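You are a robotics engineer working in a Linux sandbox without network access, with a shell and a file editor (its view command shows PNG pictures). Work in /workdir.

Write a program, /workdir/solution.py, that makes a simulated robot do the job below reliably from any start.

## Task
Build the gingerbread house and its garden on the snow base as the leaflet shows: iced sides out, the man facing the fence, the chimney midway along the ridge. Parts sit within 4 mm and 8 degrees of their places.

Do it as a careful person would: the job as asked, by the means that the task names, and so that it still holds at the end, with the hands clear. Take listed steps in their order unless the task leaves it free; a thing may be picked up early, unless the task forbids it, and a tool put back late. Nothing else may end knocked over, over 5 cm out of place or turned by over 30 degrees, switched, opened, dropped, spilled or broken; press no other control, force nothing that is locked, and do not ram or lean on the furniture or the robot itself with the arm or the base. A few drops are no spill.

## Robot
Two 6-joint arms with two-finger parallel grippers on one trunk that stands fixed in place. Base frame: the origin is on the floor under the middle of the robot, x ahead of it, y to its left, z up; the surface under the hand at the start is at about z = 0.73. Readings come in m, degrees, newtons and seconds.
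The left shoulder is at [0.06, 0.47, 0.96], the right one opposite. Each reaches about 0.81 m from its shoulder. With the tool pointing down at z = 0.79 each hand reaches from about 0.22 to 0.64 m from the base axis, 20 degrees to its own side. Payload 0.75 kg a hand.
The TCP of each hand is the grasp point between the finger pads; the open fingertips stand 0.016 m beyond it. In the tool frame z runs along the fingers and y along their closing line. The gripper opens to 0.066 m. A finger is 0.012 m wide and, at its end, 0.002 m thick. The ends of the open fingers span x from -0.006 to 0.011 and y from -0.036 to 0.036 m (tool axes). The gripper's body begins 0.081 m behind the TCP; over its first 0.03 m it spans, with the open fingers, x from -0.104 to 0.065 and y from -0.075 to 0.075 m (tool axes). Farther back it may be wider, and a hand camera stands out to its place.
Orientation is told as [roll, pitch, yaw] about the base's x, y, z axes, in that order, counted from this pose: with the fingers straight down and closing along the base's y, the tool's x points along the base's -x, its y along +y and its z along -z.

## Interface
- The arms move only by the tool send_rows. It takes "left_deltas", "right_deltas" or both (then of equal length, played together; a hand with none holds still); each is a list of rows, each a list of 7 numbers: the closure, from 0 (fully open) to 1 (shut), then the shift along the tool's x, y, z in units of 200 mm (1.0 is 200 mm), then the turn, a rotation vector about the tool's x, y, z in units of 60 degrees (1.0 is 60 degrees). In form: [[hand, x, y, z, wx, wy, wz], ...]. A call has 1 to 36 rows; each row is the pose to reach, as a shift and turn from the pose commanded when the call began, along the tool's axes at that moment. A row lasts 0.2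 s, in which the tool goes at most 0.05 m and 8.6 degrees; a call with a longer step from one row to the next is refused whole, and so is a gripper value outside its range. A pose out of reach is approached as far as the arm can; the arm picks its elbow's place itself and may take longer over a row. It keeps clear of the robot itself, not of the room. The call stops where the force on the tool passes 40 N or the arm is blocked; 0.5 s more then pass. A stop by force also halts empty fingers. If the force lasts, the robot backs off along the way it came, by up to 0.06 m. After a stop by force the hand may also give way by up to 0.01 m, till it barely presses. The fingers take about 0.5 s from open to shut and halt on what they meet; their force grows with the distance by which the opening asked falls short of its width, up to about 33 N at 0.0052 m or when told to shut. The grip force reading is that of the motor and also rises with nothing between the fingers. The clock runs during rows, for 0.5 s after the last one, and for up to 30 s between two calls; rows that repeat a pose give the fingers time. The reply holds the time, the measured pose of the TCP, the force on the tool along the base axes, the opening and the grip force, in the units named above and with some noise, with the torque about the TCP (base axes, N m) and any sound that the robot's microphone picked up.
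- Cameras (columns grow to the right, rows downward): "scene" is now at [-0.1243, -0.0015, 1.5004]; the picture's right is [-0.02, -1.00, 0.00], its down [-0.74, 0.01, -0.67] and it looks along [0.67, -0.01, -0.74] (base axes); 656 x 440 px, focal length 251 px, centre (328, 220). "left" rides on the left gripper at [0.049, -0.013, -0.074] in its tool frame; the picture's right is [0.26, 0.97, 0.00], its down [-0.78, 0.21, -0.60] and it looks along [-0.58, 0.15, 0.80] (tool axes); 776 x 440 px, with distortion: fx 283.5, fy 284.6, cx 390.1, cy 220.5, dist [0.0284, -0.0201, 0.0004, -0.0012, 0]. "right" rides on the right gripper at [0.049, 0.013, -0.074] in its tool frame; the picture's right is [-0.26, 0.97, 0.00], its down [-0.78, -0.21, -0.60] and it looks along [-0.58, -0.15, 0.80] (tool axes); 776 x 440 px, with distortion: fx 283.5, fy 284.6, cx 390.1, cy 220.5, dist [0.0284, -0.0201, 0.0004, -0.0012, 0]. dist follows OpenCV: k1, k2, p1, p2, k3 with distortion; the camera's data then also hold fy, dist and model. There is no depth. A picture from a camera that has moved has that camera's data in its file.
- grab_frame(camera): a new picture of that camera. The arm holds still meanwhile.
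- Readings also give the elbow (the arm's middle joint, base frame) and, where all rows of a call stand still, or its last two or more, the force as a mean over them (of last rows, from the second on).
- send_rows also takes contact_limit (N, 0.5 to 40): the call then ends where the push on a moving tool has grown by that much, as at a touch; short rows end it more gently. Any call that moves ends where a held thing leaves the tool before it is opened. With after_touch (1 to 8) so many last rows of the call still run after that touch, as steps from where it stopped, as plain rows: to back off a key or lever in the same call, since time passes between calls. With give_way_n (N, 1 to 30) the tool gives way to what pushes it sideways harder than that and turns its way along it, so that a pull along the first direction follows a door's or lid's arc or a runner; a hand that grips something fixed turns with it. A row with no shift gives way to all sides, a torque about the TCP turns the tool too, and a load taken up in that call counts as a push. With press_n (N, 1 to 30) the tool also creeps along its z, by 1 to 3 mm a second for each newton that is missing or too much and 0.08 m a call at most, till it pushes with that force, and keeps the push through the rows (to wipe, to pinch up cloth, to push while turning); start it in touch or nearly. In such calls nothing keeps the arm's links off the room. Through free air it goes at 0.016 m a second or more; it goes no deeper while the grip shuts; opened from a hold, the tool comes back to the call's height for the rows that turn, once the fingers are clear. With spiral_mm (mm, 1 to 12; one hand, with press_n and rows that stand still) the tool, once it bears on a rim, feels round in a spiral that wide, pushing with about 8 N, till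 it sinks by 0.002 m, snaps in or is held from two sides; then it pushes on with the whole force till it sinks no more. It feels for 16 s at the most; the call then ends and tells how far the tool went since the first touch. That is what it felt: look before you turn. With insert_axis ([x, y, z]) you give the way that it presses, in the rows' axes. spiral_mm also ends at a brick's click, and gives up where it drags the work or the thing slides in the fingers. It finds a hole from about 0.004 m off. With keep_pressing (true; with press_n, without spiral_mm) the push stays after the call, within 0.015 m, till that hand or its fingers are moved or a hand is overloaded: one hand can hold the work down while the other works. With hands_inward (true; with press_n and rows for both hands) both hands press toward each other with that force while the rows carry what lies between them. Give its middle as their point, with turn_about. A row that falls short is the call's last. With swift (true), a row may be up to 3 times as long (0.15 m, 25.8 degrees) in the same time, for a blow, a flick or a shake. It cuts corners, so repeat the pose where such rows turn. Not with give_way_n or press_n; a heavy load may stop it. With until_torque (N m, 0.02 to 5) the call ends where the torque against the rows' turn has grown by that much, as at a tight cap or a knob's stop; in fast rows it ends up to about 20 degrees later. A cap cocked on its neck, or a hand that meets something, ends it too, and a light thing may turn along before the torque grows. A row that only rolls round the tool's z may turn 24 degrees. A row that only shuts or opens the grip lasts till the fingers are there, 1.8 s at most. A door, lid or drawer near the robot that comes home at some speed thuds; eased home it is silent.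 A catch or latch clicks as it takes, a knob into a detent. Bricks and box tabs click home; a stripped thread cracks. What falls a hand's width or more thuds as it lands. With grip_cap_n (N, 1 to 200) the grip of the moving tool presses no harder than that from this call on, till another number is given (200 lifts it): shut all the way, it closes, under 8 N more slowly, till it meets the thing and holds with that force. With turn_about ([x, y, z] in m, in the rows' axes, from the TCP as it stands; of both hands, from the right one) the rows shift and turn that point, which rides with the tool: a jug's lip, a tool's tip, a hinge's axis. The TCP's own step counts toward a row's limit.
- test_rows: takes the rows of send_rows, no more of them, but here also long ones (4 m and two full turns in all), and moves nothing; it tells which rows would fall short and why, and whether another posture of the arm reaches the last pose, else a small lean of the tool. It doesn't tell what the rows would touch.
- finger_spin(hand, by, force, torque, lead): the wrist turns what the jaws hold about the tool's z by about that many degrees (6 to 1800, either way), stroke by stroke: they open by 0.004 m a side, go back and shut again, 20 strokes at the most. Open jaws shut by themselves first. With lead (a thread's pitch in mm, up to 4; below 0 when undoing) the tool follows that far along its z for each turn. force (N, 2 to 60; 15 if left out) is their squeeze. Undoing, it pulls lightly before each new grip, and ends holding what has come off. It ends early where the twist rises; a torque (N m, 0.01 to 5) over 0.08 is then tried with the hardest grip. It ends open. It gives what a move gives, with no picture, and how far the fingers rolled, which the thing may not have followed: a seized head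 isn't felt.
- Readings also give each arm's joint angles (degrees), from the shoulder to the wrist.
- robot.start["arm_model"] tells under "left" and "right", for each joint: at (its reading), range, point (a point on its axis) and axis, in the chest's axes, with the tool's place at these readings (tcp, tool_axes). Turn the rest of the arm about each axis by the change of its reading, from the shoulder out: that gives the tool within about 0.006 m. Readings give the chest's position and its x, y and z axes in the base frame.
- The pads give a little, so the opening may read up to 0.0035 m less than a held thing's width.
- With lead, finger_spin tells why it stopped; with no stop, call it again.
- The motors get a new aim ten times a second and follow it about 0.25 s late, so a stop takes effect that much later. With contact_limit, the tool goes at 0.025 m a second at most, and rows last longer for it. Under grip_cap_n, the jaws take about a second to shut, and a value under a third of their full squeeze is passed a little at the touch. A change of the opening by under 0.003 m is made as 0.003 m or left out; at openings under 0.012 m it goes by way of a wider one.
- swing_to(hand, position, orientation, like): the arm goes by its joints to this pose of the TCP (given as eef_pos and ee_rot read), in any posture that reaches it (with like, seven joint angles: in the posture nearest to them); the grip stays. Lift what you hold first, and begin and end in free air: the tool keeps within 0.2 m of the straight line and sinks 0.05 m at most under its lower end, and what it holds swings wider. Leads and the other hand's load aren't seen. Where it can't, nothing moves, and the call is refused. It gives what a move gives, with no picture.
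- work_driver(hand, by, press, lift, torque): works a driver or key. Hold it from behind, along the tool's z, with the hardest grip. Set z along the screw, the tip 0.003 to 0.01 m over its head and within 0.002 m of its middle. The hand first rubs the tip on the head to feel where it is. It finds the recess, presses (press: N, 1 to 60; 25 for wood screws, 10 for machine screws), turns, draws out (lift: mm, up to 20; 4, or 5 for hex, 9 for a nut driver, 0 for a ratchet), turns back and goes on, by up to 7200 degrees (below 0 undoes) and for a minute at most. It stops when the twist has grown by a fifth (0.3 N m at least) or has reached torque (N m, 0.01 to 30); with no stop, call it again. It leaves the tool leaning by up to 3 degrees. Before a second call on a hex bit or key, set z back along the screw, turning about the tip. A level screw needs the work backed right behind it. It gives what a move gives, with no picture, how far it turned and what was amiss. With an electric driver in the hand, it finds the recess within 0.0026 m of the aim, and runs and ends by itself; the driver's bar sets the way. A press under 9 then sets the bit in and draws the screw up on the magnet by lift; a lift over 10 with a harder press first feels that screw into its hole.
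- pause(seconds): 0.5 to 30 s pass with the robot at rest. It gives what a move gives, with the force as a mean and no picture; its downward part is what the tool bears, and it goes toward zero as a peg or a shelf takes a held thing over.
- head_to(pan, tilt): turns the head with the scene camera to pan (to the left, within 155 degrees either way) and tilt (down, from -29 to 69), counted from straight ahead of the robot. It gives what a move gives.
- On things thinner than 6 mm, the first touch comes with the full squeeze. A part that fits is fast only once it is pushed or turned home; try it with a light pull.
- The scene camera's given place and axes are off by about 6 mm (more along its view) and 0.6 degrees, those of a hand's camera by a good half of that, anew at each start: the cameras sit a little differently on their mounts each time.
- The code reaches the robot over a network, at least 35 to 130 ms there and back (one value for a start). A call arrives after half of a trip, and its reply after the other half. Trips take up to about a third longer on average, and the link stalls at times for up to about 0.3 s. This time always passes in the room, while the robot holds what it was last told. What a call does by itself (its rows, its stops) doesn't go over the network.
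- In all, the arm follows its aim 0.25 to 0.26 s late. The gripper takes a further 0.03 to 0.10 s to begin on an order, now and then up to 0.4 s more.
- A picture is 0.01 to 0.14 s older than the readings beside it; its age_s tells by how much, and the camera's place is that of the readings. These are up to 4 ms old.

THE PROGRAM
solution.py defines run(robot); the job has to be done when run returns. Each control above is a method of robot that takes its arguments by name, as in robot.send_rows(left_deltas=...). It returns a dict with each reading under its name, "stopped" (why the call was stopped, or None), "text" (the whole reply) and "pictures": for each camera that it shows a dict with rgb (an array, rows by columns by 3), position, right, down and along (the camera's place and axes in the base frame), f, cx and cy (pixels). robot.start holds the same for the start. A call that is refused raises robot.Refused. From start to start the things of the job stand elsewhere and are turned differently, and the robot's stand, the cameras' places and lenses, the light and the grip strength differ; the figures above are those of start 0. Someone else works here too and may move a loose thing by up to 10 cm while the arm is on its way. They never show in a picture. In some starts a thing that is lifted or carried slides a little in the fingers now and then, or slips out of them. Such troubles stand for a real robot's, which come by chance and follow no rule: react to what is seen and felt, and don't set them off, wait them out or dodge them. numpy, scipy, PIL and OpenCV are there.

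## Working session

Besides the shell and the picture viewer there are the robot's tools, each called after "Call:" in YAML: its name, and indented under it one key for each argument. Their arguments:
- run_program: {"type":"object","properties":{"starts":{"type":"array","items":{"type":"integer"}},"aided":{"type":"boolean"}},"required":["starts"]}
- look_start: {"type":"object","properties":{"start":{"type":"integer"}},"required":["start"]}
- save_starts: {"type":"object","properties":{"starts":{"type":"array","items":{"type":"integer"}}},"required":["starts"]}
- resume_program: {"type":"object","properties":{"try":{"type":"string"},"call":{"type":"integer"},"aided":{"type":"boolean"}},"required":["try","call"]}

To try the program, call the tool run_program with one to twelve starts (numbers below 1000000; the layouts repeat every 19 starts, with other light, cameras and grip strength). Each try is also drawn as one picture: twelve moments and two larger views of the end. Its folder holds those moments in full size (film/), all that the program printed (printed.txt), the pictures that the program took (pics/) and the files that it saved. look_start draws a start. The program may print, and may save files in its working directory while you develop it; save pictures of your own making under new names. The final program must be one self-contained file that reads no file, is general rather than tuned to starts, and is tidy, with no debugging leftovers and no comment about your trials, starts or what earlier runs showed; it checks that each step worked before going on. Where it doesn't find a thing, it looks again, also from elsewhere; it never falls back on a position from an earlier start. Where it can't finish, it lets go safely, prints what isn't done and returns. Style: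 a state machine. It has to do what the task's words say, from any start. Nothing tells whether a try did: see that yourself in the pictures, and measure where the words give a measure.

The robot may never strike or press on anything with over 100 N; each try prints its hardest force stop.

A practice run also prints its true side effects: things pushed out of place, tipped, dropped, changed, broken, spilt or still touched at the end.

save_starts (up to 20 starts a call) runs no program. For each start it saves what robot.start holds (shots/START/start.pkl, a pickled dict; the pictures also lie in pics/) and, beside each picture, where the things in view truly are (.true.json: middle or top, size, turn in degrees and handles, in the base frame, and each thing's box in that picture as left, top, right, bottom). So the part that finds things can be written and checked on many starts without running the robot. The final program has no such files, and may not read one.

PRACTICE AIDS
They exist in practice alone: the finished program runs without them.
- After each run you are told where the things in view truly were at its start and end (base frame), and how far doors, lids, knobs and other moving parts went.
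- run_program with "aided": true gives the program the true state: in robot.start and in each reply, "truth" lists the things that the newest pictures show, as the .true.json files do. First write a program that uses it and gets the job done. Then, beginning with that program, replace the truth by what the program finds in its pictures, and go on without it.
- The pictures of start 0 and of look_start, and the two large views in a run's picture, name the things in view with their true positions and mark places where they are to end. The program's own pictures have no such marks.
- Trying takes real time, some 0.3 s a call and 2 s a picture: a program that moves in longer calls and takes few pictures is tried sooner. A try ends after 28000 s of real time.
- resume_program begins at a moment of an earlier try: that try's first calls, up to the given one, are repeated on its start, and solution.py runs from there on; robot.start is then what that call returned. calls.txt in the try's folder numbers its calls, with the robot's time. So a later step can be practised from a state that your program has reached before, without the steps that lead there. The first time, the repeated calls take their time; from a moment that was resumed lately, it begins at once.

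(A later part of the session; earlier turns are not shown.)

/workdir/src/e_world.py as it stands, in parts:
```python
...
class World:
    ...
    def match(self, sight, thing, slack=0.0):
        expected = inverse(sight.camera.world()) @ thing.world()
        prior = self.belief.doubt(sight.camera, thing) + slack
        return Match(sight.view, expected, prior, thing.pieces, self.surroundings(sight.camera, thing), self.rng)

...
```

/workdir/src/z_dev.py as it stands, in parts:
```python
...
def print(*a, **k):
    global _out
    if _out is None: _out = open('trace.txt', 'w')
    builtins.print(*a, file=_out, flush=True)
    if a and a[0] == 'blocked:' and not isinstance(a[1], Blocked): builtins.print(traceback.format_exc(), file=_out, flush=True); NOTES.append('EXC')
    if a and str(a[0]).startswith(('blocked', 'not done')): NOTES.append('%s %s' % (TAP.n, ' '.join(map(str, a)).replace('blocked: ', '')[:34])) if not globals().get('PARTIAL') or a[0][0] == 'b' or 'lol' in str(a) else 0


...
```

```bash
cd /workdir && ls runs | tail -15 && cat tmp/lol.py && wc -l src/*
```

```text
062_start213
062_start346
062_start6
063_start347
063_start348
063_start350
063_start351
063_start352
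063_start353
063_start362
063_start364
063_start365
063_start381
063_start383
063_start384
import glob,re,numpy as np
np.set_printoptions(precision=2,suppress=True,linewidth=200)
R=[]
for f in sorted(glob.glob('runs/0[4-6]*/trace.txt')):
    L=open(f).read().split('\n'); hand=None; last=None
    for k,l in enumerate(L):
        if l.startswith('    grasp '): hand=l.split()[1]
        m=re.match(r'\s+snug ball \[(.*?)\] tip \[(.*?)\] hop \[(.*?)\] x \[(.*?)\] bias \[(.*?)\]',l)
        if m: last=[np.array(g.split(),float) for g in m.groups()]
        m=re.match(r'\s+RESULT (\w+) lollipop \w+ jams \d+ \[(.*?)\] \[(.*?)\]',l)
        if m and last is not None:
            e=np.array(m[2].split(),float); R.append(dict(run=f[5:17],hand=hand,ball=last[0],tip=last[1],hop=last[2],x=last[3],ok=e[1]<4.2,ang=e[1],lean=np.array(m[3].split(),float)[:2])); last=None
print(len(R),np.mean([r['ok'] for r in R]),sorted(set(r['run'][:3] for r in R)))
def table(name,fn,edges):
    v=np.array([fn(r) for r in R]); ok=np.array([r['ok'] for r in R]); 
    print(name,' '.join('[%g,%g) %d %.0f%%'%(a,b,s.sum(),100*ok[s].mean()) for a,b in zip(edges,edges[1:]) for s in [(v>=a)&(v<b)] if s.any()))
n=np.linalg.norm
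table('left',lambda r:r['hand']=='left',[0,1,2])
table('tilt',lambda r:n(r['ball'][:2]-r['tip']),[0,.4,.8,1.2,1.8,2.5,9])
table('ball',lambda r:n(r['ball'][:2]),[0,.3,.5,.8,1.2,9])
table('tip',lambda r:n(r['tip']),[0,.3,.6,.9,1.3,9])
table('z',lambda r:r['ball'][2],[-9,0,.5,1,1.5,2,3,9])
table('hop xy',lambda r:n(r['hop'][:2]),[0,.3,.6,1,1.5,2.5,19])
table('hop z',lambda r:r['hop'][2],[-9,-1.5,-.5,-.15,.15,.5,1.5,9])
table('upright',lambda r:n(r['x']),[0,.6,.7,.8,.9,.97,2])
bad=[r for r in R if not r['ok'] and 5<r['ang']<13]
u=lambda v:v/(n(v)+1e-9)
print('lean along tool x',np.histogram([u(r['lean'])@u(r['x']) for r in bad],bins=8,range=(-1,1))[0])
print('lean along tilt',np.histogram([u(r['lean'])@u(r['ball'][:2]-r['tip']) for r in bad],bins=8,range=(-1,1))[0])
print('lean along hop',np.histogram([u(r['lean'])@u(r['hop'][:2]) for r in bad],bins=8,range=(-1,1))[0])
print('lean along tip',np.histogram([u(r['lean'])@u(r['tip']) for r in bad],bins=8,range=(-1,1))[0])
   157 src/a_geometry.py
   318 src/b_shapes.py
   311 src/c_vision.py
    96 src/d_belief.py
   247 src/e_world.py
   225 src/f_motion.py
   684 src/g_planning.py
   648 src/h_builder.py
   189 src/z_dev.py
  2875 total
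```

```bash
cd /workdir && cat src/h_builder.py
```

```text
# ---------------------------------------------------------------- the state machine

PARKED = {name: shift(250, side * 520, 1050) @ pose(FINGERS_DOWN) for name, side in zip(HANDS, (1, -1))}
HEAD_POSES = ((0, 48), (12, 42), (-12, 54))
GRIP_FORCE = {"wall": 20, "front gable": 20, "back gable": 20, "roof": 20, "lollipop": 12}
LIGHT_GRIP_FORCE = 15
MOST_SEARCHES = 3
RECKONING_ERRORS = (ArithmeticError, LookupError, TypeError, ValueError)
PAD_STIFFNESS = 5.0  # N/mm; fingers that are told to shut fully meet a thin part with their whole force


def shake(count, degrees):
    """A small circling of the wrist over some rows, which dies away at the end."""
    phase = np.arange(count) * 2 * np.pi / 4.5
    size = np.radians(degrees) * np.clip((count - 1 - np.arange(count)) / 2, 0, 1)
    return np.outer(size * np.cos(phase), np.eye(6)[3]) + np.outer(size * np.sin(phase), np.eye(6)[4])


def differ(a, b, distance, angle):
    return (np.array(gap(a, b)) > (distance, angle)).any()


class Builder:
    """Each state is a method that does one step, checks it and returns the next state."""

    def __init__(self, robot):
        self.world, self.spots, self.attempts, self.misses = World(), house() + garden(), Counter(), Counter()
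        self.rig = Rig(robot, self.world)
        self.wanted = self.spot = self.part = self.hand = self.grasp = self.hold = self.variant = self.search = None
        self.passes = self.jams = 0

    def run(self, state):
        while state:
            try:
                state = state()
            except (Blocked, *RECKONING_ERRORS) as trouble:
                print("blocked:", trouble)
                state = self.back_off
            except Dropped:
                print("dropped:", self.part.name)
                state = self.note_drop
        for spot in self.spots:
            if not spot.done:
                print("not done:", spot.name)

    # ---- helpers

    def may(self, attempt, times):
        """Counts an attempt, and tells whether it is within its allowance."""
        self.attempts[attempt] += 1
        return self.attempts[attempt] <= times

    def again(self, attempt, times):
        """The same for an attempt within the present try at a place."""
        return self.may((attempt, self.wanted, self.wanted.tries), times)

    def travel(self, hand, goal, opening=None):
        """Takes a hand to a pose by a clear way; its fingers narrow at the start or widen at the end."""
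        other = self.world.other(hand)
        try:
            path = route(self.rig, hand, goal)
        except Blocked:
            if other.held or goal is PARKED[hand.name]:
                raise
            self.park(other)
            path = route(self.rig, hand, goal)
        widen = opening is not None and opening > hand.opening + 2
        if opening is not None and not widen:
            self.rig.set_opening(hand, opening)
        if differ(hand.tool.world(), goal, 1, 1):
            self.rig.play({hand: paced(hand.name, path, 22.0 if hand.held else 35.0)})
        if widen:
            self.rig.grip(hand, opening)

    def park(self, *hands):
        for hand in sorted(hands, key=lambda hand: -hand.tool.world()[2, 3]):
            if gap(hand.tool.world(), PARKED[hand.name])[0] > 60:
                self.travel(hand, PARKED[hand.name])

    def withdraw(self, hand, way, free=True):
        tool = shift(*way) @ hand.tool.world()
        self.rig.glide(hand, leaned(hand, tool, tool[:3, 3], elbow=26.0)[0], 6.0, free)

    def unplug(self, hand, way):
        """Lifts a stick out of its hole, erring away from the shoulder lest it bind; tells whether it came out."""
        start = hand.tool.world()
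        outward = unit((start[:3, 3] - SHOULDER[hand.name]) * (1, 1, 0))
        for bias in (3, 7, 7):
            self.withdraw(hand, 40 * way + bias * outward, free=False)
            if (hand.tool.world() - start)[:3, 3] @ way > 25:
                return True
            self.rig.glide(hand, start, pace=4.0, free=False)
        return False

    def squeeze(self, hand):
        """Shuts the fingers on the part; tells whether they hold something of its width."""
        force = GRIP_FORCE.get(self.part.name, LIGHT_GRIP_FORCE)
        with suppress(Blocked):
            self.rig.grip(hand, min(hand.grasp.width, 6) - force / PAD_STIFFNESS, grip_cap_n=force)
        return hand.grips() and -7 < hand.opening - hand.grasp.width < 5 + 0.4 * hand.grasp.give

    def draw_off(self, hand):
        self.withdraw(hand, -hand.tool.world()[:3, 2] * (hand.grasp.depth(self.part) + 15))

    def let_go(self, hand):
        hand.held = None
        self.rig.grip(hand, hand.grasp.opening)
        self.draw_off(hand)

    def study(self, hands, *things):
        """Takes pictures with the hands' cameras; returns the evidence for each of the things."""
        for hand in hands:
            self.rig.look(hand)
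            if not hand.held and hand.opening > 60 and hand.calibrations < 3:
                hand.calibrations += self.world.calibrate(hand)
        return [self.world.observe(hands, thing, self.world.slacks(thing)) for thing in things]

    def has_moved(self, thing):
        """Whether the head's picture speaks against a large thing being where it was."""
        return self.world.match(self.rig.look_around(), thing, lying(3, 1)).evidence < -5

    def study_seat(self):
        """Looks with both hands' cameras; returns the evidence for the base, each built mate and the part."""
        spot = self.spot
        landmarks = [other.part for other in self.spots if other.done and other in (*spot.mates, *spot.close)]
        return self.study(list(self.world.hands.values()), self.world.base, *landmarks, self.part)

    def peer(self, points, weights, earlier):
        """Looks at weighted points from a side that earlier cameras didn't; returns the hand that looked."""
        world = self.world
        for hand, tool in plan_look(world, points, weights, [camera[:3, 3] for camera in earlier])[:5]:
            with suppress(NoWay):
                self.travel(hand, tool, FULL_OPENING)
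                self.study([hand], world.base, *world.racks.values(), world.mat)
                return hand
        raise NoWay("no view of the place")

    def watch(self, tools, place):
        """Sends the idle hand to where it sees the part at a place, clear of the other's poses."""
        for vantage in plan_watch(self.world, self.hand, self.part, place, tools)[:6]:
            with suppress(NoWay):
                return self.travel(self.world.other(self.hand), vantage, FULL_OPENING)

    def set_pin(self, pin):
        """Lowers a hand's shut finger tips from just over the base into their slot."""
        hand, base, rig = pin.hand, self.world.base, self.rig
        for _ in range(4):
            over = shift(z=9) @ pin.tool(base.world())
            rig.settle(hand, over, TIP, (2, 1, 3))
            rig.nudge(hand, TIP, carry(over, TIP), [Z, (base.world() @ pin.slot)[:3, 0]], 1.0)
            rig.glide(hand, shift(z=-11.5) @ over, pace=4.0, free=False)
            pin.seat = pin.level = max(pin.height(base), -6.5)
            if pin.seat < -2:
                return
            rig.glide(hand, shift(z=5) @ over, pace=4.0)
            self.study([hand], base)
        self.misses[pin.name] += 1
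        raise Blocked("the finger tips miss the slot")

    def drag(self, pins, path):
        """Takes the pins along a path of the base in short stretches; tells whether they stayed in their slots."""
        base = self.world.base
        for first in range(0, len(path), 3):
            if not all(pin.engaged(base) for pin in pins):
                break
            stretch = path[first:first + 3]
            self.rig.play({pin.hand: pin.follow(base, stretch) for pin in pins}, free=False)
            base.settle(base.parent, inverse(base.parent.world()) @ stretch[-1], lying(8, 4))
            for pin in pins:
                pin.bear_lightly(base)
        return all(pin.engaged(base) for pin in pins)

    def pull_pins(self, pins):
        """Lifts the finger tips out of their slots; where they stick, the shoulder alone pulls on."""
        rig, hands = self.rig, [pin.hand for pin in pins]
        lines = {hand: rig.line(hand, shift(z=35) @ hand.tool.world()) for hand in hands}
        rig.play({hand: paced(hand.name, line, 8.0) for hand, line in lines.items()}, free=False)
        for pin in pins * 2:
            if pin.height(self.world.base) < 10:
                rig.sink(pin.hand, carry(pin.hand.tool.world(), TIP), -25)
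        if min(pin.height(self.world.base) for pin in pins) < 10:
            raise Blocked("the finger tips stick in the slot")

    def obstacles(self, part):
        return Obstacles(scenery(self.world, [part] + [spot.part for spot in self.spot.close if spot.done]))

    def targets(self):
        """The place that is to be filled, and the free ones where its part may stop over."""
        return [self.wanted] + [spot for spot in self.wanted.stopovers if not spot.done]

    def grip_tool(self, back=0.0):
        """The tool's pose for gripping the part, or so far back from it."""
        tool = taking(self.hand, self.part, self.grasp)[0] @ shift(z=-back)
        return leaned(self.hand, tool, tool[:3, 3], elbow=28.0)[0]

    def seat(self, back=0.0):
        """The part's pose so far back from where it is to be let go."""
        return self.world.base.world() @ shift(*self.spot.drift()) @ self.spot.short(self.variant, back)

    def seat_tool(self, back):
        tool = self.seat(back) @ inverse(self.part.local)
        return leaned(self.hand, tool, carry(self.seat(back), self.spot.lead), elbow=24.0)[0]

    def short_of_seat(self):
        """How far the held part's lead is from its seat: along its way in, and across it."""
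        miss = carry(inverse(self.seat()) @ self.part.world(), self.spot.lead) - self.spot.lead
        return -miss @ self.spot.way, np.linalg.norm(np.cross(miss, self.spot.way))

    def hold_changed(self):
        return differ(inverse(self.hold) @ shift(*TIP), inverse(self.part.local) @ shift(*TIP), 4, 8)

    def way_out(self):
        """The direction in which the part comes free."""
        seated = max(self.spot.error(self.part, self.world.base)) < 20
        return -self.part.world()[:3, :3] @ self.spot.way if seated else Z

    def reopen(self, spot, located):
        """Puts a disturbed place back on the list, unless something that is built rests on its part."""
        if not any(other.done and spot in other.mates for other in self.spots):
            spot.done, spot.part.located = False, located

    def onward(self):
        return self.steer if self.world.holder() else self.choose

    # ---- states: getting ready

    def survey(self):
        """Finds the mat, the racks and the base in the head's picture, from another angle if need be."""
        world = self.world
        if not self.may("survey", 12):
            return self.finish
        self.park(*world.hands.values())
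        head = self.rig.look_around(*HEAD_POSES[(self.attempts["survey"] - 1) % len(HEAD_POSES)])
        world.observe([head], world.mat)
        for thing in (*world.racks.values(), world.base):
            if not thing.located or world.observe([head], thing, world.slacks(thing)[:2]) < -2:
                guesses = [shift(x, y) @ thing.local for x, y in disc(0, 0, 75, 8)]
                guesses += [thing.local @ turn(Z, yaw) for yaw in range(0, 360, 20) if thing is world.base or not yaw]
                thing.located = world.hunt([head], thing, guesses, lying(45, 7)) > 5 or thing is not world.base
        if not world.base.located:
            return self.survey
        return self.steer if world.holder() else self.take_bearings

    def take_bearings(self):
        """Learns each arm's errors by looking at its rack and at the base."""
        world = self.world
        for hand, rack in zip(world.hands.values(), world.racks.values()):
            for thing, height, swivel in ((rack, 200, 0), (world.base, 150, 35), (world.base, 110, -35)):
                point = thing.world()[:3, 3] - 45 * unit((thing.centre() - SHOULDER[hand.name]) * (1, 1, 0))
                built = thing is world.base and any(spot.done for spot in self.spots)
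                self.travel(hand, above(hand, point, height + 90 * built, swivel), FULL_OPENING)
                evidence, = self.study([hand], thing)
            if evidence <= 0:
                world.base.located = False
                return self.survey
            self.park(hand)
        world.mat_edge = min(world.mat_edge, world.mat.world()[0, 3] - MAT_SIZE[0] / 2)
        return self.choose

    def choose(self):
        """Takes up the leaflet's next step, with the part and the grasp that suit it best."""
        world = self.world
        due = (spot for spot in self.spots if not spot.done and spot.ready())
        spot = self.spot = self.wanted = next((spot for spot in due if spot.tries < spot.most_tries), None)
        if spot is None:
            return self.review if self.may("review", 2) else self.finish
        used = [other.part for other in self.spots if other.done]
        parts = [part for part in world.parts if part.name == spot.kind and part not in used]
        self.part = next((part for part in parts if not part.located and part.searches < MOST_SEARCHES), None)
        if self.part:
            return self.begin_search
        parts = [part for part in parts if part.located]
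        if parts and differ(world.base.world(), stage(world, spot.hand), 22, 8) and self.may(("slide", spot.hand), 9):
            return self.slide_base
        spot.tries += 1
        self.passes = 0
        plans = [(*plan_pick(world, part, spot, self.obstacles(part)), part) for part in parts]
        _, found, part = min(plans, key=lambda plan: plan[0] - 50 * (plan[2] is spot.part), default=(0, None, None))
        if found is None:
            for part in parts:
                part.located = part.searches >= MOST_SEARCHES
            return self.choose
        spot.part, self.part, (self.hand, self.grasp) = part, part, found
        return self.approach

    def slide_base(self):
        """Turns and shifts the base toward where the hand that builds next can reach all places."""
        world = self.world
        path, pins = plan_slide(world, stage(world, self.spot.hand), self.spots, self.misses)
        self.park(*world.hands.values())
        for pin in pins:
            for height in (45, 16):
                self.travel(pin.hand, shift(z=height) @ pin.tool(world.base.world()), 0.0)
                if self.study([pin.hand], world.base)[0] <= 0:
                    return self.survey
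            self.set_pin(pin)
        path = [world.base.world() @ inverse(path[0]) @ base for base in path]
        goal = path[-1]
        for _ in range(2):
            seen = self.drag(pins, path) and self.study([pin.hand for pin in pins], world.base)[0] > 0
            if not seen or not differ(world.base.world(), goal, 8, 3):
< truncated lines 302-343 >
        part.settle(world.base, inverse(world.base.world()) @ part.world(), spread(2, 3), shift(*part.middle))
        spot.part = part
        return self.inspect

    # ---- states: taking a part

    def approach(self):
        """Looks at the part from some way off and from just over it."""
        world, hand, part = self.world, self.hand, self.part
        giver, before = world.holder(), part.local
        for backs, least in (((45, 25, 8), -3), ((8,), 0)):
            tools = [self.grip_tool(self.grasp.depth(part) + back) for back in backs]
            reachable = (tool for tool in tools if joint_margin(hand.solve(tool)) > -2)
            self.travel(hand, next(reachable, tools[0]), self.grasp.opening)
            things = [part] if giver else [part.parent, part]
            evidence = self.study([hand, giver] if giver else [hand], *things)
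            if evidence[-1] <= least and not giver:
                if evidence[0] < -5 and self.may(("survey for", part), 1):
                    return self.survey
                part.located, part.searches = False, 0
                return self.choose
            if differ(before @ shift(*part.middle), part.local @ shift(*part.middle), 9, 15):
                return self.onward()
        if not giver and self.wanted.holds(part, world.base, -1):
            return self.inspect
        if differ(tools[0], self.grip_tool(self.grasp.depth(part) + 8), 14, 20):
            return self.approach if self.again("approach", 2) else self.onward()
        fits = giver or squeezing_in(hand, part, self.grasp, self.obstacles(part)) < np.inf
        return self.grip if fits else self.choose

    def grip(self):
        """Closes on the part, gets it clear and sees how it sits between the fingers."""
        hand, part, grasp, rig = self.hand, self.part, self.grasp, self.rig
        giver, tool, way_out = self.world.holder(), self.grip_tool(), self.way_out()
        rig.feel(hand, tool @ shift(z=-6), pace=5.0)
        if grasp.sink:
            rig.settle(hand, tool @ shift(z=-6), TIP, (2, 1, 3))
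            for more in (0, 2.5, 5):
                if not more or hand.push[2] < 3.5:
                    rig.feel(hand, shift(z=-grasp.sink - more) @ tool, pace=3.0, free=False)
        else:
            rig.feel(hand, tool)
            rig.settle(hand, tool, TIP, (1.5, 1.2, 1.5), 2)
        hand.held, hand.grasp = giver and part, grasp
        if not self.squeeze(hand):
            self.let_go(hand)
            return self.onward()
        planned = grasp.tool @ shift(*TIP)
        slip = to_twist(inverse(planned) @ inverse(part.world()) @ hand.tool.world() @ shift(*TIP))
        held = planned @ from_twist(slip * ((1, 0, 1, 1, 1, 1) if part.name == "lollipop" else (1, 0, 1, 0, 1, 0)))
        doubt = spread((1.2, 0.3, 1.2), (2, 2, 1) if grasp.final else 5)
        part.settle(hand.tool, shift(*TIP) @ inverse(held), doubt, held)
        hand.held = part
        if giver:
            self.let_go(giver)
        elif grasp.sink:
            self.withdraw(hand, lifting(self.world, hand) * 32)
        elif part.name != "lollipop" or part.world()[2, 2] < 0.9:
            self.withdraw(hand, way_out * (40 if part.name == "lollipop" else max(32, self.spot.depth + 8)))
        elif not self.unplug(hand, way_out):
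            self.world.lose(part)
            self.let_go(hand)
            return self.choose
        self.study([hand, giver] if giver else [hand], part)
        return self.steer

    def steer(self):
        """Decides whether the part can go to its place as it is held."""
        hand = self.hand = self.world.holder()
        self.hold, self.jams = self.part.local, 0
        if self.part.doubted and self.may(("present", self.part, self.wanted.tries, self.passes), 2):
            return self.present
        if not self.again("steer", 10):
            return self.set_down
        hold = Grasp(inverse(self.hold), hand.grasp.width, 0.0)
        for spot in self.targets() if hand.grasp.final else ():
            self.variant = placing(self.world, hand, spot, hold, self.obstacles(self.part))[1]
            if self.variant is not None:
                self.spot = spot
                return self.bring
        return self.hand_over if self.passes < 6 else self.set_down

    def present(self):
        """Shows a stray part's iced side to the other hand's camera, to be sure which way round it is held."""
        hand, viewer = self.hand, self.world.other(self.hand)
        found = plan_showing(self.world, hand)
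        if found:
            self.park(viewer)
            self.travel(hand, found[0])
            self.travel(viewer, found[1], FULL_OPENING)
            self.study([hand, viewer])
            self.part.doubted = self.world.rethink_hold(hand) <= 0 or gap(self.hold, self.part.local)[1] > 90
            self.park(viewer)
        return self.steer

    def hand_over(self):
        """Holds the part out to the other hand, for a better grasp."""
        giver, taker = self.hand, self.world.other(self.hand)
        self.passes += 1
        plans = (plan_handover(self.world, giver, spot, self.obstacles(self.part)) for spot in self.targets())
        found = next(filter(None, plans), None)
        if found is None:
            return self.set_down
        self.park(taker)
        self.travel(giver, found[1] @ inverse(self.part.local))
        self.hand, self.grasp = taker, found[0]
        return self.approach

    # ---- states: putting a part in its place

    def bring(self):
        """Makes sure that the base is still there, and carries the part to over its place."""
        if self.has_moved(self.world.base):
            return self.survey
        self.travel(self.hand, self.seat_tool(self.spot.hover))
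        return self.post

    def post(self):
        """Sends the idle hand to where it can watch the part go in, and checks how the part is held."""
        world, hand, part, spot = self.world, self.hand, self.part, self.spot
        tools = [self.seat_tool(back) for back in (spot.depth + 6, 0, spot.hover + 40)]
        tools.append(tools[1] @ shift(z=-hand.grasp.depth(part) - 20))
        self.watch(tools, self.seat(spot.depth + 6))
        base_seen, *mates_seen, part_seen = self.study_seat()
        if base_seen <= 0:
            return self.survey
        for mate, seen in zip(spot.mates, mates_seen):
            if seen < -20:
                self.reopen(mate, False)
        if not spot.ready():
            return self.set_down
        if part_seen <= 0 or part.doubted:
            part_seen = world.rethink_hold(hand)
            part.doubted = gap(self.hold, part.local)[1] > 90
        return self.align if part_seen > 0 and not self.hold_changed() else self.steer

    def align(self):
        """Lines the part up by eye, just short of where it engages."""
        hand, spot, rig = self.hand, self.spot, self.rig
        if spot.hover > spot.depth + 25 and not self.jams:
            rig.glide(hand, self.seat_tool(spot.hover - 5), pace=5.0)
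        rig.glide(hand, self.seat_tool(spot.depth + 6), pace=5.0)
        if self.study_seat()[-1] <= 0 or self.hold_changed():
            self.withdraw(hand, self.way_out() * 12)
            return self.steer
        for back in (3, 2.5, 2):
            rig.glide(hand, self.seat_tool(spot.depth + back), pace=3.0)
            if self.short_of_seat()[1] < 2:
                break
        lead, mouth = carry(self.part.local, spot.lead), carry(self.seat(spot.depth), spot.lead)
        if spot.kind != "lollipop":
            rig.nudge(hand, lead, mouth, [self.seat()[:3, :3] @ spot.way])
            return self.balance if spot.kind == "chimney" else self.insert
        groping = 1.2 * (self.misses[spot] > 1) * turn(Z, 137 * self.misses[spot])[:3, 0]
        rig.dip(hand, lead, mouth + groping, 3.5)
        left, aside = self.short_of_seat()
        if left < spot.depth - 1.5 and aside < 4:
            self.misses[spot] = 0
            return self.balance
        self.misses[spot] += 1
        return self.align if self.again("dip", 8) else self.steer

    def insert(self):
        """Eases the part home in short pushes with a slight shake, and sees whether it is home."""
        hand, spot, rig = self.hand, self.spot, self.rig
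        stalls, left = 0, self.short_of_seat()[0]
        while left > 0.7 and stalls < 2:
            entering = left > spot.depth - 4 or stalls
            path = paced(hand.name, rig.line(hand, self.seat_tool(max(left - 8, -1.5))), 1.0 if entering else 2.5)
            path += path[-1:] * 6 * stalls
            rig.play({hand: path}, False, shake(len(path), (0.3 + 0.15 * (self.jams + stalls)) * bool(entering)))
            before, left = left, self.short_of_seat()[0]
            stalls = stalls + 1 if left > before - 3 else 0
        self.world.belief.loosen(self.world.base, lying(0.7, 0.3))
        if self.study_seat()[-1] < -3:
            self.withdraw(hand, self.way_out() * (spot.depth + 6))
            return self.steer
        self.jams += 1
        left = self.short_of_seat()[0]
        engaged = left < spot.depth - 4
        if left < 2.5 or engaged and self.jams > 4:
            return self.release
        if self.jams > 4:
            self.withdraw(hand, self.way_out() * 15)
            return self.steer
        return self.insert if engaged and self.jams % 2 else self.align

    def balance(self):
        """Lowers a part that nothing guides (chimney, lollipop) to just over its seat, and keeps it centred."""
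        hand, rig = self.hand, self.rig
        for _ in range(5):
            left = self.short_of_seat()[0]
            if left < 1:
                break
            rig.sink(hand, self.seat()[:3, 3], min(left, 3.0))
            rig.nudge(hand, self.part.local[:3, 3], self.seat()[:3, 3], [Z], 0.8)
        if self.study_seat()[-1] < -3 or self.short_of_seat()[0] > self.spot.depth - 4:
            self.withdraw(hand, Z * (self.spot.depth + 6))
            return self.steer
        rig.nudge(hand, self.part.local[:3, 3], self.seat()[:3, 3], [Z])
        return self.release

    def release(self):
        """Opens the fingers as far as there is room; if they are caught between two parts, it tries higher up."""
        hand, part, width = self.hand, self.part, self.hand.grasp.width
        obstacles = Obstacles(scenery(self.world, [part]))
        opening = next((width + more for more in (14, 11)
                        if obstacles.clearance(gripper(hand.tool.world(), width + more)) > 2), width + 7)
        hand.held = None
        self.rig.grip(hand, opening)
        if hand.opening < min(opening - 3, width + 4) and self.again("open", 2):
            self.squeeze(hand)
            self.withdraw(hand, self.way_out() * 6)
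            return self.release
        doubt = spread((0.8, 0.8, 0.4), 6) if part.name == "lollipop" else spread(1.2, 2.5)
        part.settle(self.world.base, shift(*self.spot.drift()) @ self.variant, doubt, shift(*self.spot.lead))
        self.draw_off(hand)
        return self.inspect

    def inspect(self):
        """Checks that the part sits as the leaflet shows."""
        part, spot = self.part, self.spot
        part.located, part.searches = self.study_seat()[-1] > 0, 0
        distance, angle = spot.error(part, self.world.base)
        spot.done = spot is self.wanted and part.located and spot.holds(part, self.world.base)
        if not spot.done and part.located and spot.kind == "roof" and distance < 12 and self.again("press", 2):
            return self.press
        if spot.kind == "lollipop" and part.located and spot.slant < angle < 15:
            spot.let_go[:2, 3] = 0.8 * spot.let_go[:2, 3] - 0.3 * unit(part.local[:2, 2])
        return self.choose

    def press(self):
        """Presses a roof panel that stands proud down onto its pegs."""
        hand, rig = self.world.hands[self.spot.hand], self.rig
        point = carry(self.part.world(), (0, 58, 3))
        tool = above(hand, point, 0.0) @ shift(*-TIP)
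        self.travel(hand, shift(z=30) @ tool, 0.0)
        self.study_seat()
        point, before = carry(self.part.world(), (0, 58, 3)), point
        rig.glide(hand, shift(*point - before + 4 * Z) @ tool, pace=6.0)
        goal = carry(self.world.base.world() @ self.spot.local, (0, 58, 3)) - 3 * Z
        path = paced(hand.name, rig.line(hand, shift(*goal - before) @ tool), 2.0)
        rig.play({hand: path + path[-1:] * 6}, False, shake(len(path) + 6, 0.4))
        self.withdraw(hand, 40 * Z)
        self.part.settle(self.world.base, self.spot.local, spread(1.5, 3), shift(*self.spot.lead))
        return self.inspect

    def review(self):
        """Looks the work over from three sides, and takes up again what has been disturbed."""
        world, cameras = self.world, []
        done = [spot for spot in self.spots if spot.done]
        evidence = np.zeros(len(done))
        for _ in range(3 * bool(done)):
            points = np.array([spot.part.centre() + 12 * Z for spot in done])
            hand = self.peer(points, 1 / (1 + evidence.clip(0) / 10), cameras)
            cameras.append(hand.camera.world())
            evidence += [world.observe([hand], spot.part, world.slacks(spot.part)) for spot in done]
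        for spot, seen in zip(done, evidence):
            if seen < -8 or not spot.holds(spot.part, world.base, 1):
                self.reopen(spot, seen > 0)
        return self.finish if all(spot.done for spot in done) else self.choose

    # ---- states: mishaps and the end

    def note_drop(self):
        """Gives up a part that has left the fingers as missing, near where it fell."""
        self.world.lose(self.part)
        for hand in self.world.hands.values():
            hand.held = None
        self.withdraw(self.hand, 25 * Z)
        return self.choose

    def set_down(self):
        """Lowers the held part onto a free patch and lets go of it."""
        hand = self.world.holder()
        found = plan_set_down(self.world, hand)
        if found is None:
            raise NoWay("no free patch to set the part down on")
        self.travel(hand, shift(z=30) @ found[0])
        self.rig.glide(hand, found[0], pace=4.0, free=False)
        self.world.lose(self.part)
        self.let_go(hand)
        return self.begin_search

    def back_off(self):
        """Draws both hands back from whatever stopped them."""
        if not self.may("mishap", 30):
            return self.finish if self.may("finish", 3) else None
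        for hand in self.world.hands.values():
            with suppress(Blocked):
                self.withdraw(hand, 35 * (self.way_out() if hand.held else unit(Z - 2 * hand.tool.world()[:3, 2])))
        return self.onward()

    def finish(self):
        """Lets go of what is still held, and takes the hands clear."""
        if self.world.holder():
            self.set_down()
        self.park(*self.world.hands.values())


def run(robot):
    builder = Builder(robot)
    builder.run(builder.survey)
```

```bash
cd /workdir && cat > tmp/lol2.py <<'E'
import glob,re,numpy as np,sys,collections
np.set_printoptions(precision=2,suppress=True,linewidth=200)
for f in sorted(glob.glob('runs/0%s*/trace.txt'%sys.argv[1])):
    L=open(f).read().split('\n'); hand=None; out=[]
    for l in L:
        if l.startswith('    grasp '): hand=l.split()[1]
        m=re.match(r'\s+RESULT (\w+) lollipop (\w+) jams \d+ \[(.*?)\] \[(.*?)\]',l)
        if m:
            e=np.array(m[3].split(),float); ln=np.array(m[4].split(),float)
            out.append('%s%s%s(%.0f@%.0f)'%(m[1][0],hand[0].upper(),'+' if m[2]=='True' else '-',e[1],np.degrees(np.arctan2(ln[1],ln[0]))))
    s=int(f.split('start')[1].split('/')[0])
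    print(f[5:17],s%19,' '.join(out))
E
python3 tmp/lol2.py 58; python3 tmp/lol2.py 61; python3 tmp/lol2.py 63; grep -n "lollipop" src/e_world.py src/g_planning.py src/b_shapes.py
```

```text
058_start216 7 rR+(0@117) lR+(0@99)
058_start304 0 rR-(9@-64) rR-(6@88) rR+(0@162) lR-(6@-171) lL+(0@-0)
058_start316 12 rR+(1@18) lL+(0@117)
058_start317 13 rR-(8@-69) rR+(0@-158) lR+(0@0)
058_start318 14 rR-(6@-156) rR-(10@132) rR+(0@45) lL+(0@27)
058_start319 15 rR-(6@86) rR-(7@-32) rR+(0@158) lR-(10@-123) lL+(2@-4)
058_start320 16 rR+(1@18) lL-(7@-120) lL+(1@24)
058_start321 17 lL-(1@-18) rR-(7@-65) rR+(1@110) lL-(6@-114) lL+(0@27)
058_start322 18 rR+(0@-143) lR+(2@-70)
058_start323 0 rR-(5@169) rR-(6@2) rR+(0@-172) lR-(10@-124) lL+(1@0)
058_start324 1 lL-(1@-63) rR-(7@122) rR-(8@-123) rR-(7@63) rR+(0@117) lL-(8@111) lL-(6@35) lL-(6@-104) lL+(0@40)
058_start325 2 rR+(1@-117) lR-(9@52) lL-(6@73) lL-(11@131) lL+(0@45) rR-(7@-63) rR+(0@166)
061_start338 15 rR+(0@-166) lR-(9@-128) lL+(1@90)
061_start339 16 rR-(5@171) rR-(6@107) rR-(6@96) rR+(0@-60) lL-(9@-129) lL-(7@64) lL-(7@166) lL+(1@-90)
061_start340 17 lL-(1@-162) rR+(1@-10) lL+(0@-146)
061_start341 18 rR+(0@153) lR+(0@129)
061_start342 0 rR+(1@-22) lR+(2@-22)
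061_start343 1 lL-(5@147) rR-(8@164) rR+(0@-127) lL-(7@121) lL-(6@-87) lL-(8@-147) lL+(1@22)
061_start344 2 rR-(9@-49) rR+(0@40) lR-(7@12) lL-(9@132) lL-(7@178) lL-(10@-130) lL-(6@93) lL-(8@-130) lL+(1@39)
061_start345 3 rR+(0@166) lL+(1@34)
061_start346 4 rR+(3@-139)
061_start349 7 rR+(2@-129) lR-(6@178) lL+(1@-59)
061_start354 12 rR+(1@-173) lL+(0@-90)
061_start368 7 rR+(3@-69) lR+(1@-162)
063_start347 5 rR+(0@-126) lL+(2@82)
063_start348 6 rR-(6@-21) rR-(7@60) rR+(1@-117) lR-(6@94) lL-(8@-131) lL-(5@-166) lL-(6@-2) lL-(5@-160) lL+(1@149) rR+(1@-158)
063_start350 8 rR-(6@-22) rR+(0@-158) lR+(1@27)
063_start351 9 rR-(7@-113) rR-(9@55) rR-(7@90) rR+(1@-135) lL-(7@-180) lL+(0@-37) rR-(8@-57) rR-(7@177) rR-(7@144) rR-(6@-173) rR-(10@-51) rR-(7@-166) rR-(6@76) rR-(6@-173) rR+(1@27) lL+(1@0)
063_start352 10 rR-(7@-171) rR+(2@-4) lR+(0@-180)
063_start353 11 rR-(8@95) rR-(6@105) rR-(6@87) rR-(6@-168) rR-(7@-85) rR-(6@103) rR+(0@-153) lL+(0@-143)
063_start362 1 lL-(7@129) rR-(8@-129) rR-(8@47) rR-(8@103) rR+(0@166) lL-(10@-129) lL+(1@-54)
063_start364 3 rR-(7@167) rR-(6@-88) rR-(8@87) lR-(1@-27) rR-(6@152) rR-(7@-172) rR-(6@78) rR-(6@-19) rR-(6@-27) rR-(8@-135) rR-(8@-118) rR-(7@-118) rR+(0@27) lL+(0@-53)
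063_start365 4 rR-(6@173) rR-(6@170) rR-(8@-75) rR-(6@-0) rR-(7@-71) rR-(6@-104) rR+(0@121) lR-(7@-70) lL+(0@72)
063_start381 1 lL-(1@-81) rR+(0@-135) lL-(10@59) lL-(11@-131) lL+(1@117)
063_start383 3 lR-(6@-26) rR-(7@-68) rR-(7@-104) rR+(0@27) lL-(10@138) lL-(6@-170) lL-(0@0) lL+(1@72)
063_start384 4 rR-(10@132) rR-(6@163) rR+(1@6) lR+(1@-114)
src/e_world.py:14:          "pointed tree": tree_shape(False), "lollipop": lollipop_shape(), "man": man_shape(),
src/e_world.py:35:                ("lollipop", "block", shift(0, 32.5 * side, 28))]
src/e_world.py:59:    """A piece of the kit. A lollipop is loose in its block and rolls, so it is always looked for."""
src/e_world.py:64:        self.colour = RED if kind == "lollipop" else GREEN if "tree" in kind else BROWN
src/e_world.py:65:        self.located, self.doubted, self.searches = kind != "lollipop", False, 0
src/g_planning.py:139:        self.slant, self.most_tries = {"roof": (3.0, 7), "lollipop": (4.2, 40)}.get(kind, (6.0, 7))
src/g_planning.py:167:        if self.kind == "lollipop":
src/g_planning.py:204:    sweets = [Spot(f"{SIDES[s]} lollipop", "lollipop", shift(108 * s, 70, 46), "right", 0, depth=10.8, way=-Z,
src/g_planning.py:245:    if spot.kind == "lollipop":
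src/g_planning.py:284:    """Grasps of a part's faces, or of a lollipop's band from the side of its stick."""
src/g_planning.py:285:    if part.name == "lollipop":
src/g_planning.py:305:    """Grasps of a lollipop's ball from above, however it lies. Its stick would break in a grip."""
src/g_planning.py:388:    some = ball_grasps(part) if part.name == "lollipop" else edge_grasps(part) + face_grasps(part)
src/g_planning.py:404:        return cost if part.name == "lollipop" else min(25, cost)
src/g_planning.py:542:        self.least = 60 if part.name == "lollipop" else part.radius ** 2 / 8
src/b_shapes.py:297:def lollipop_shape():
```

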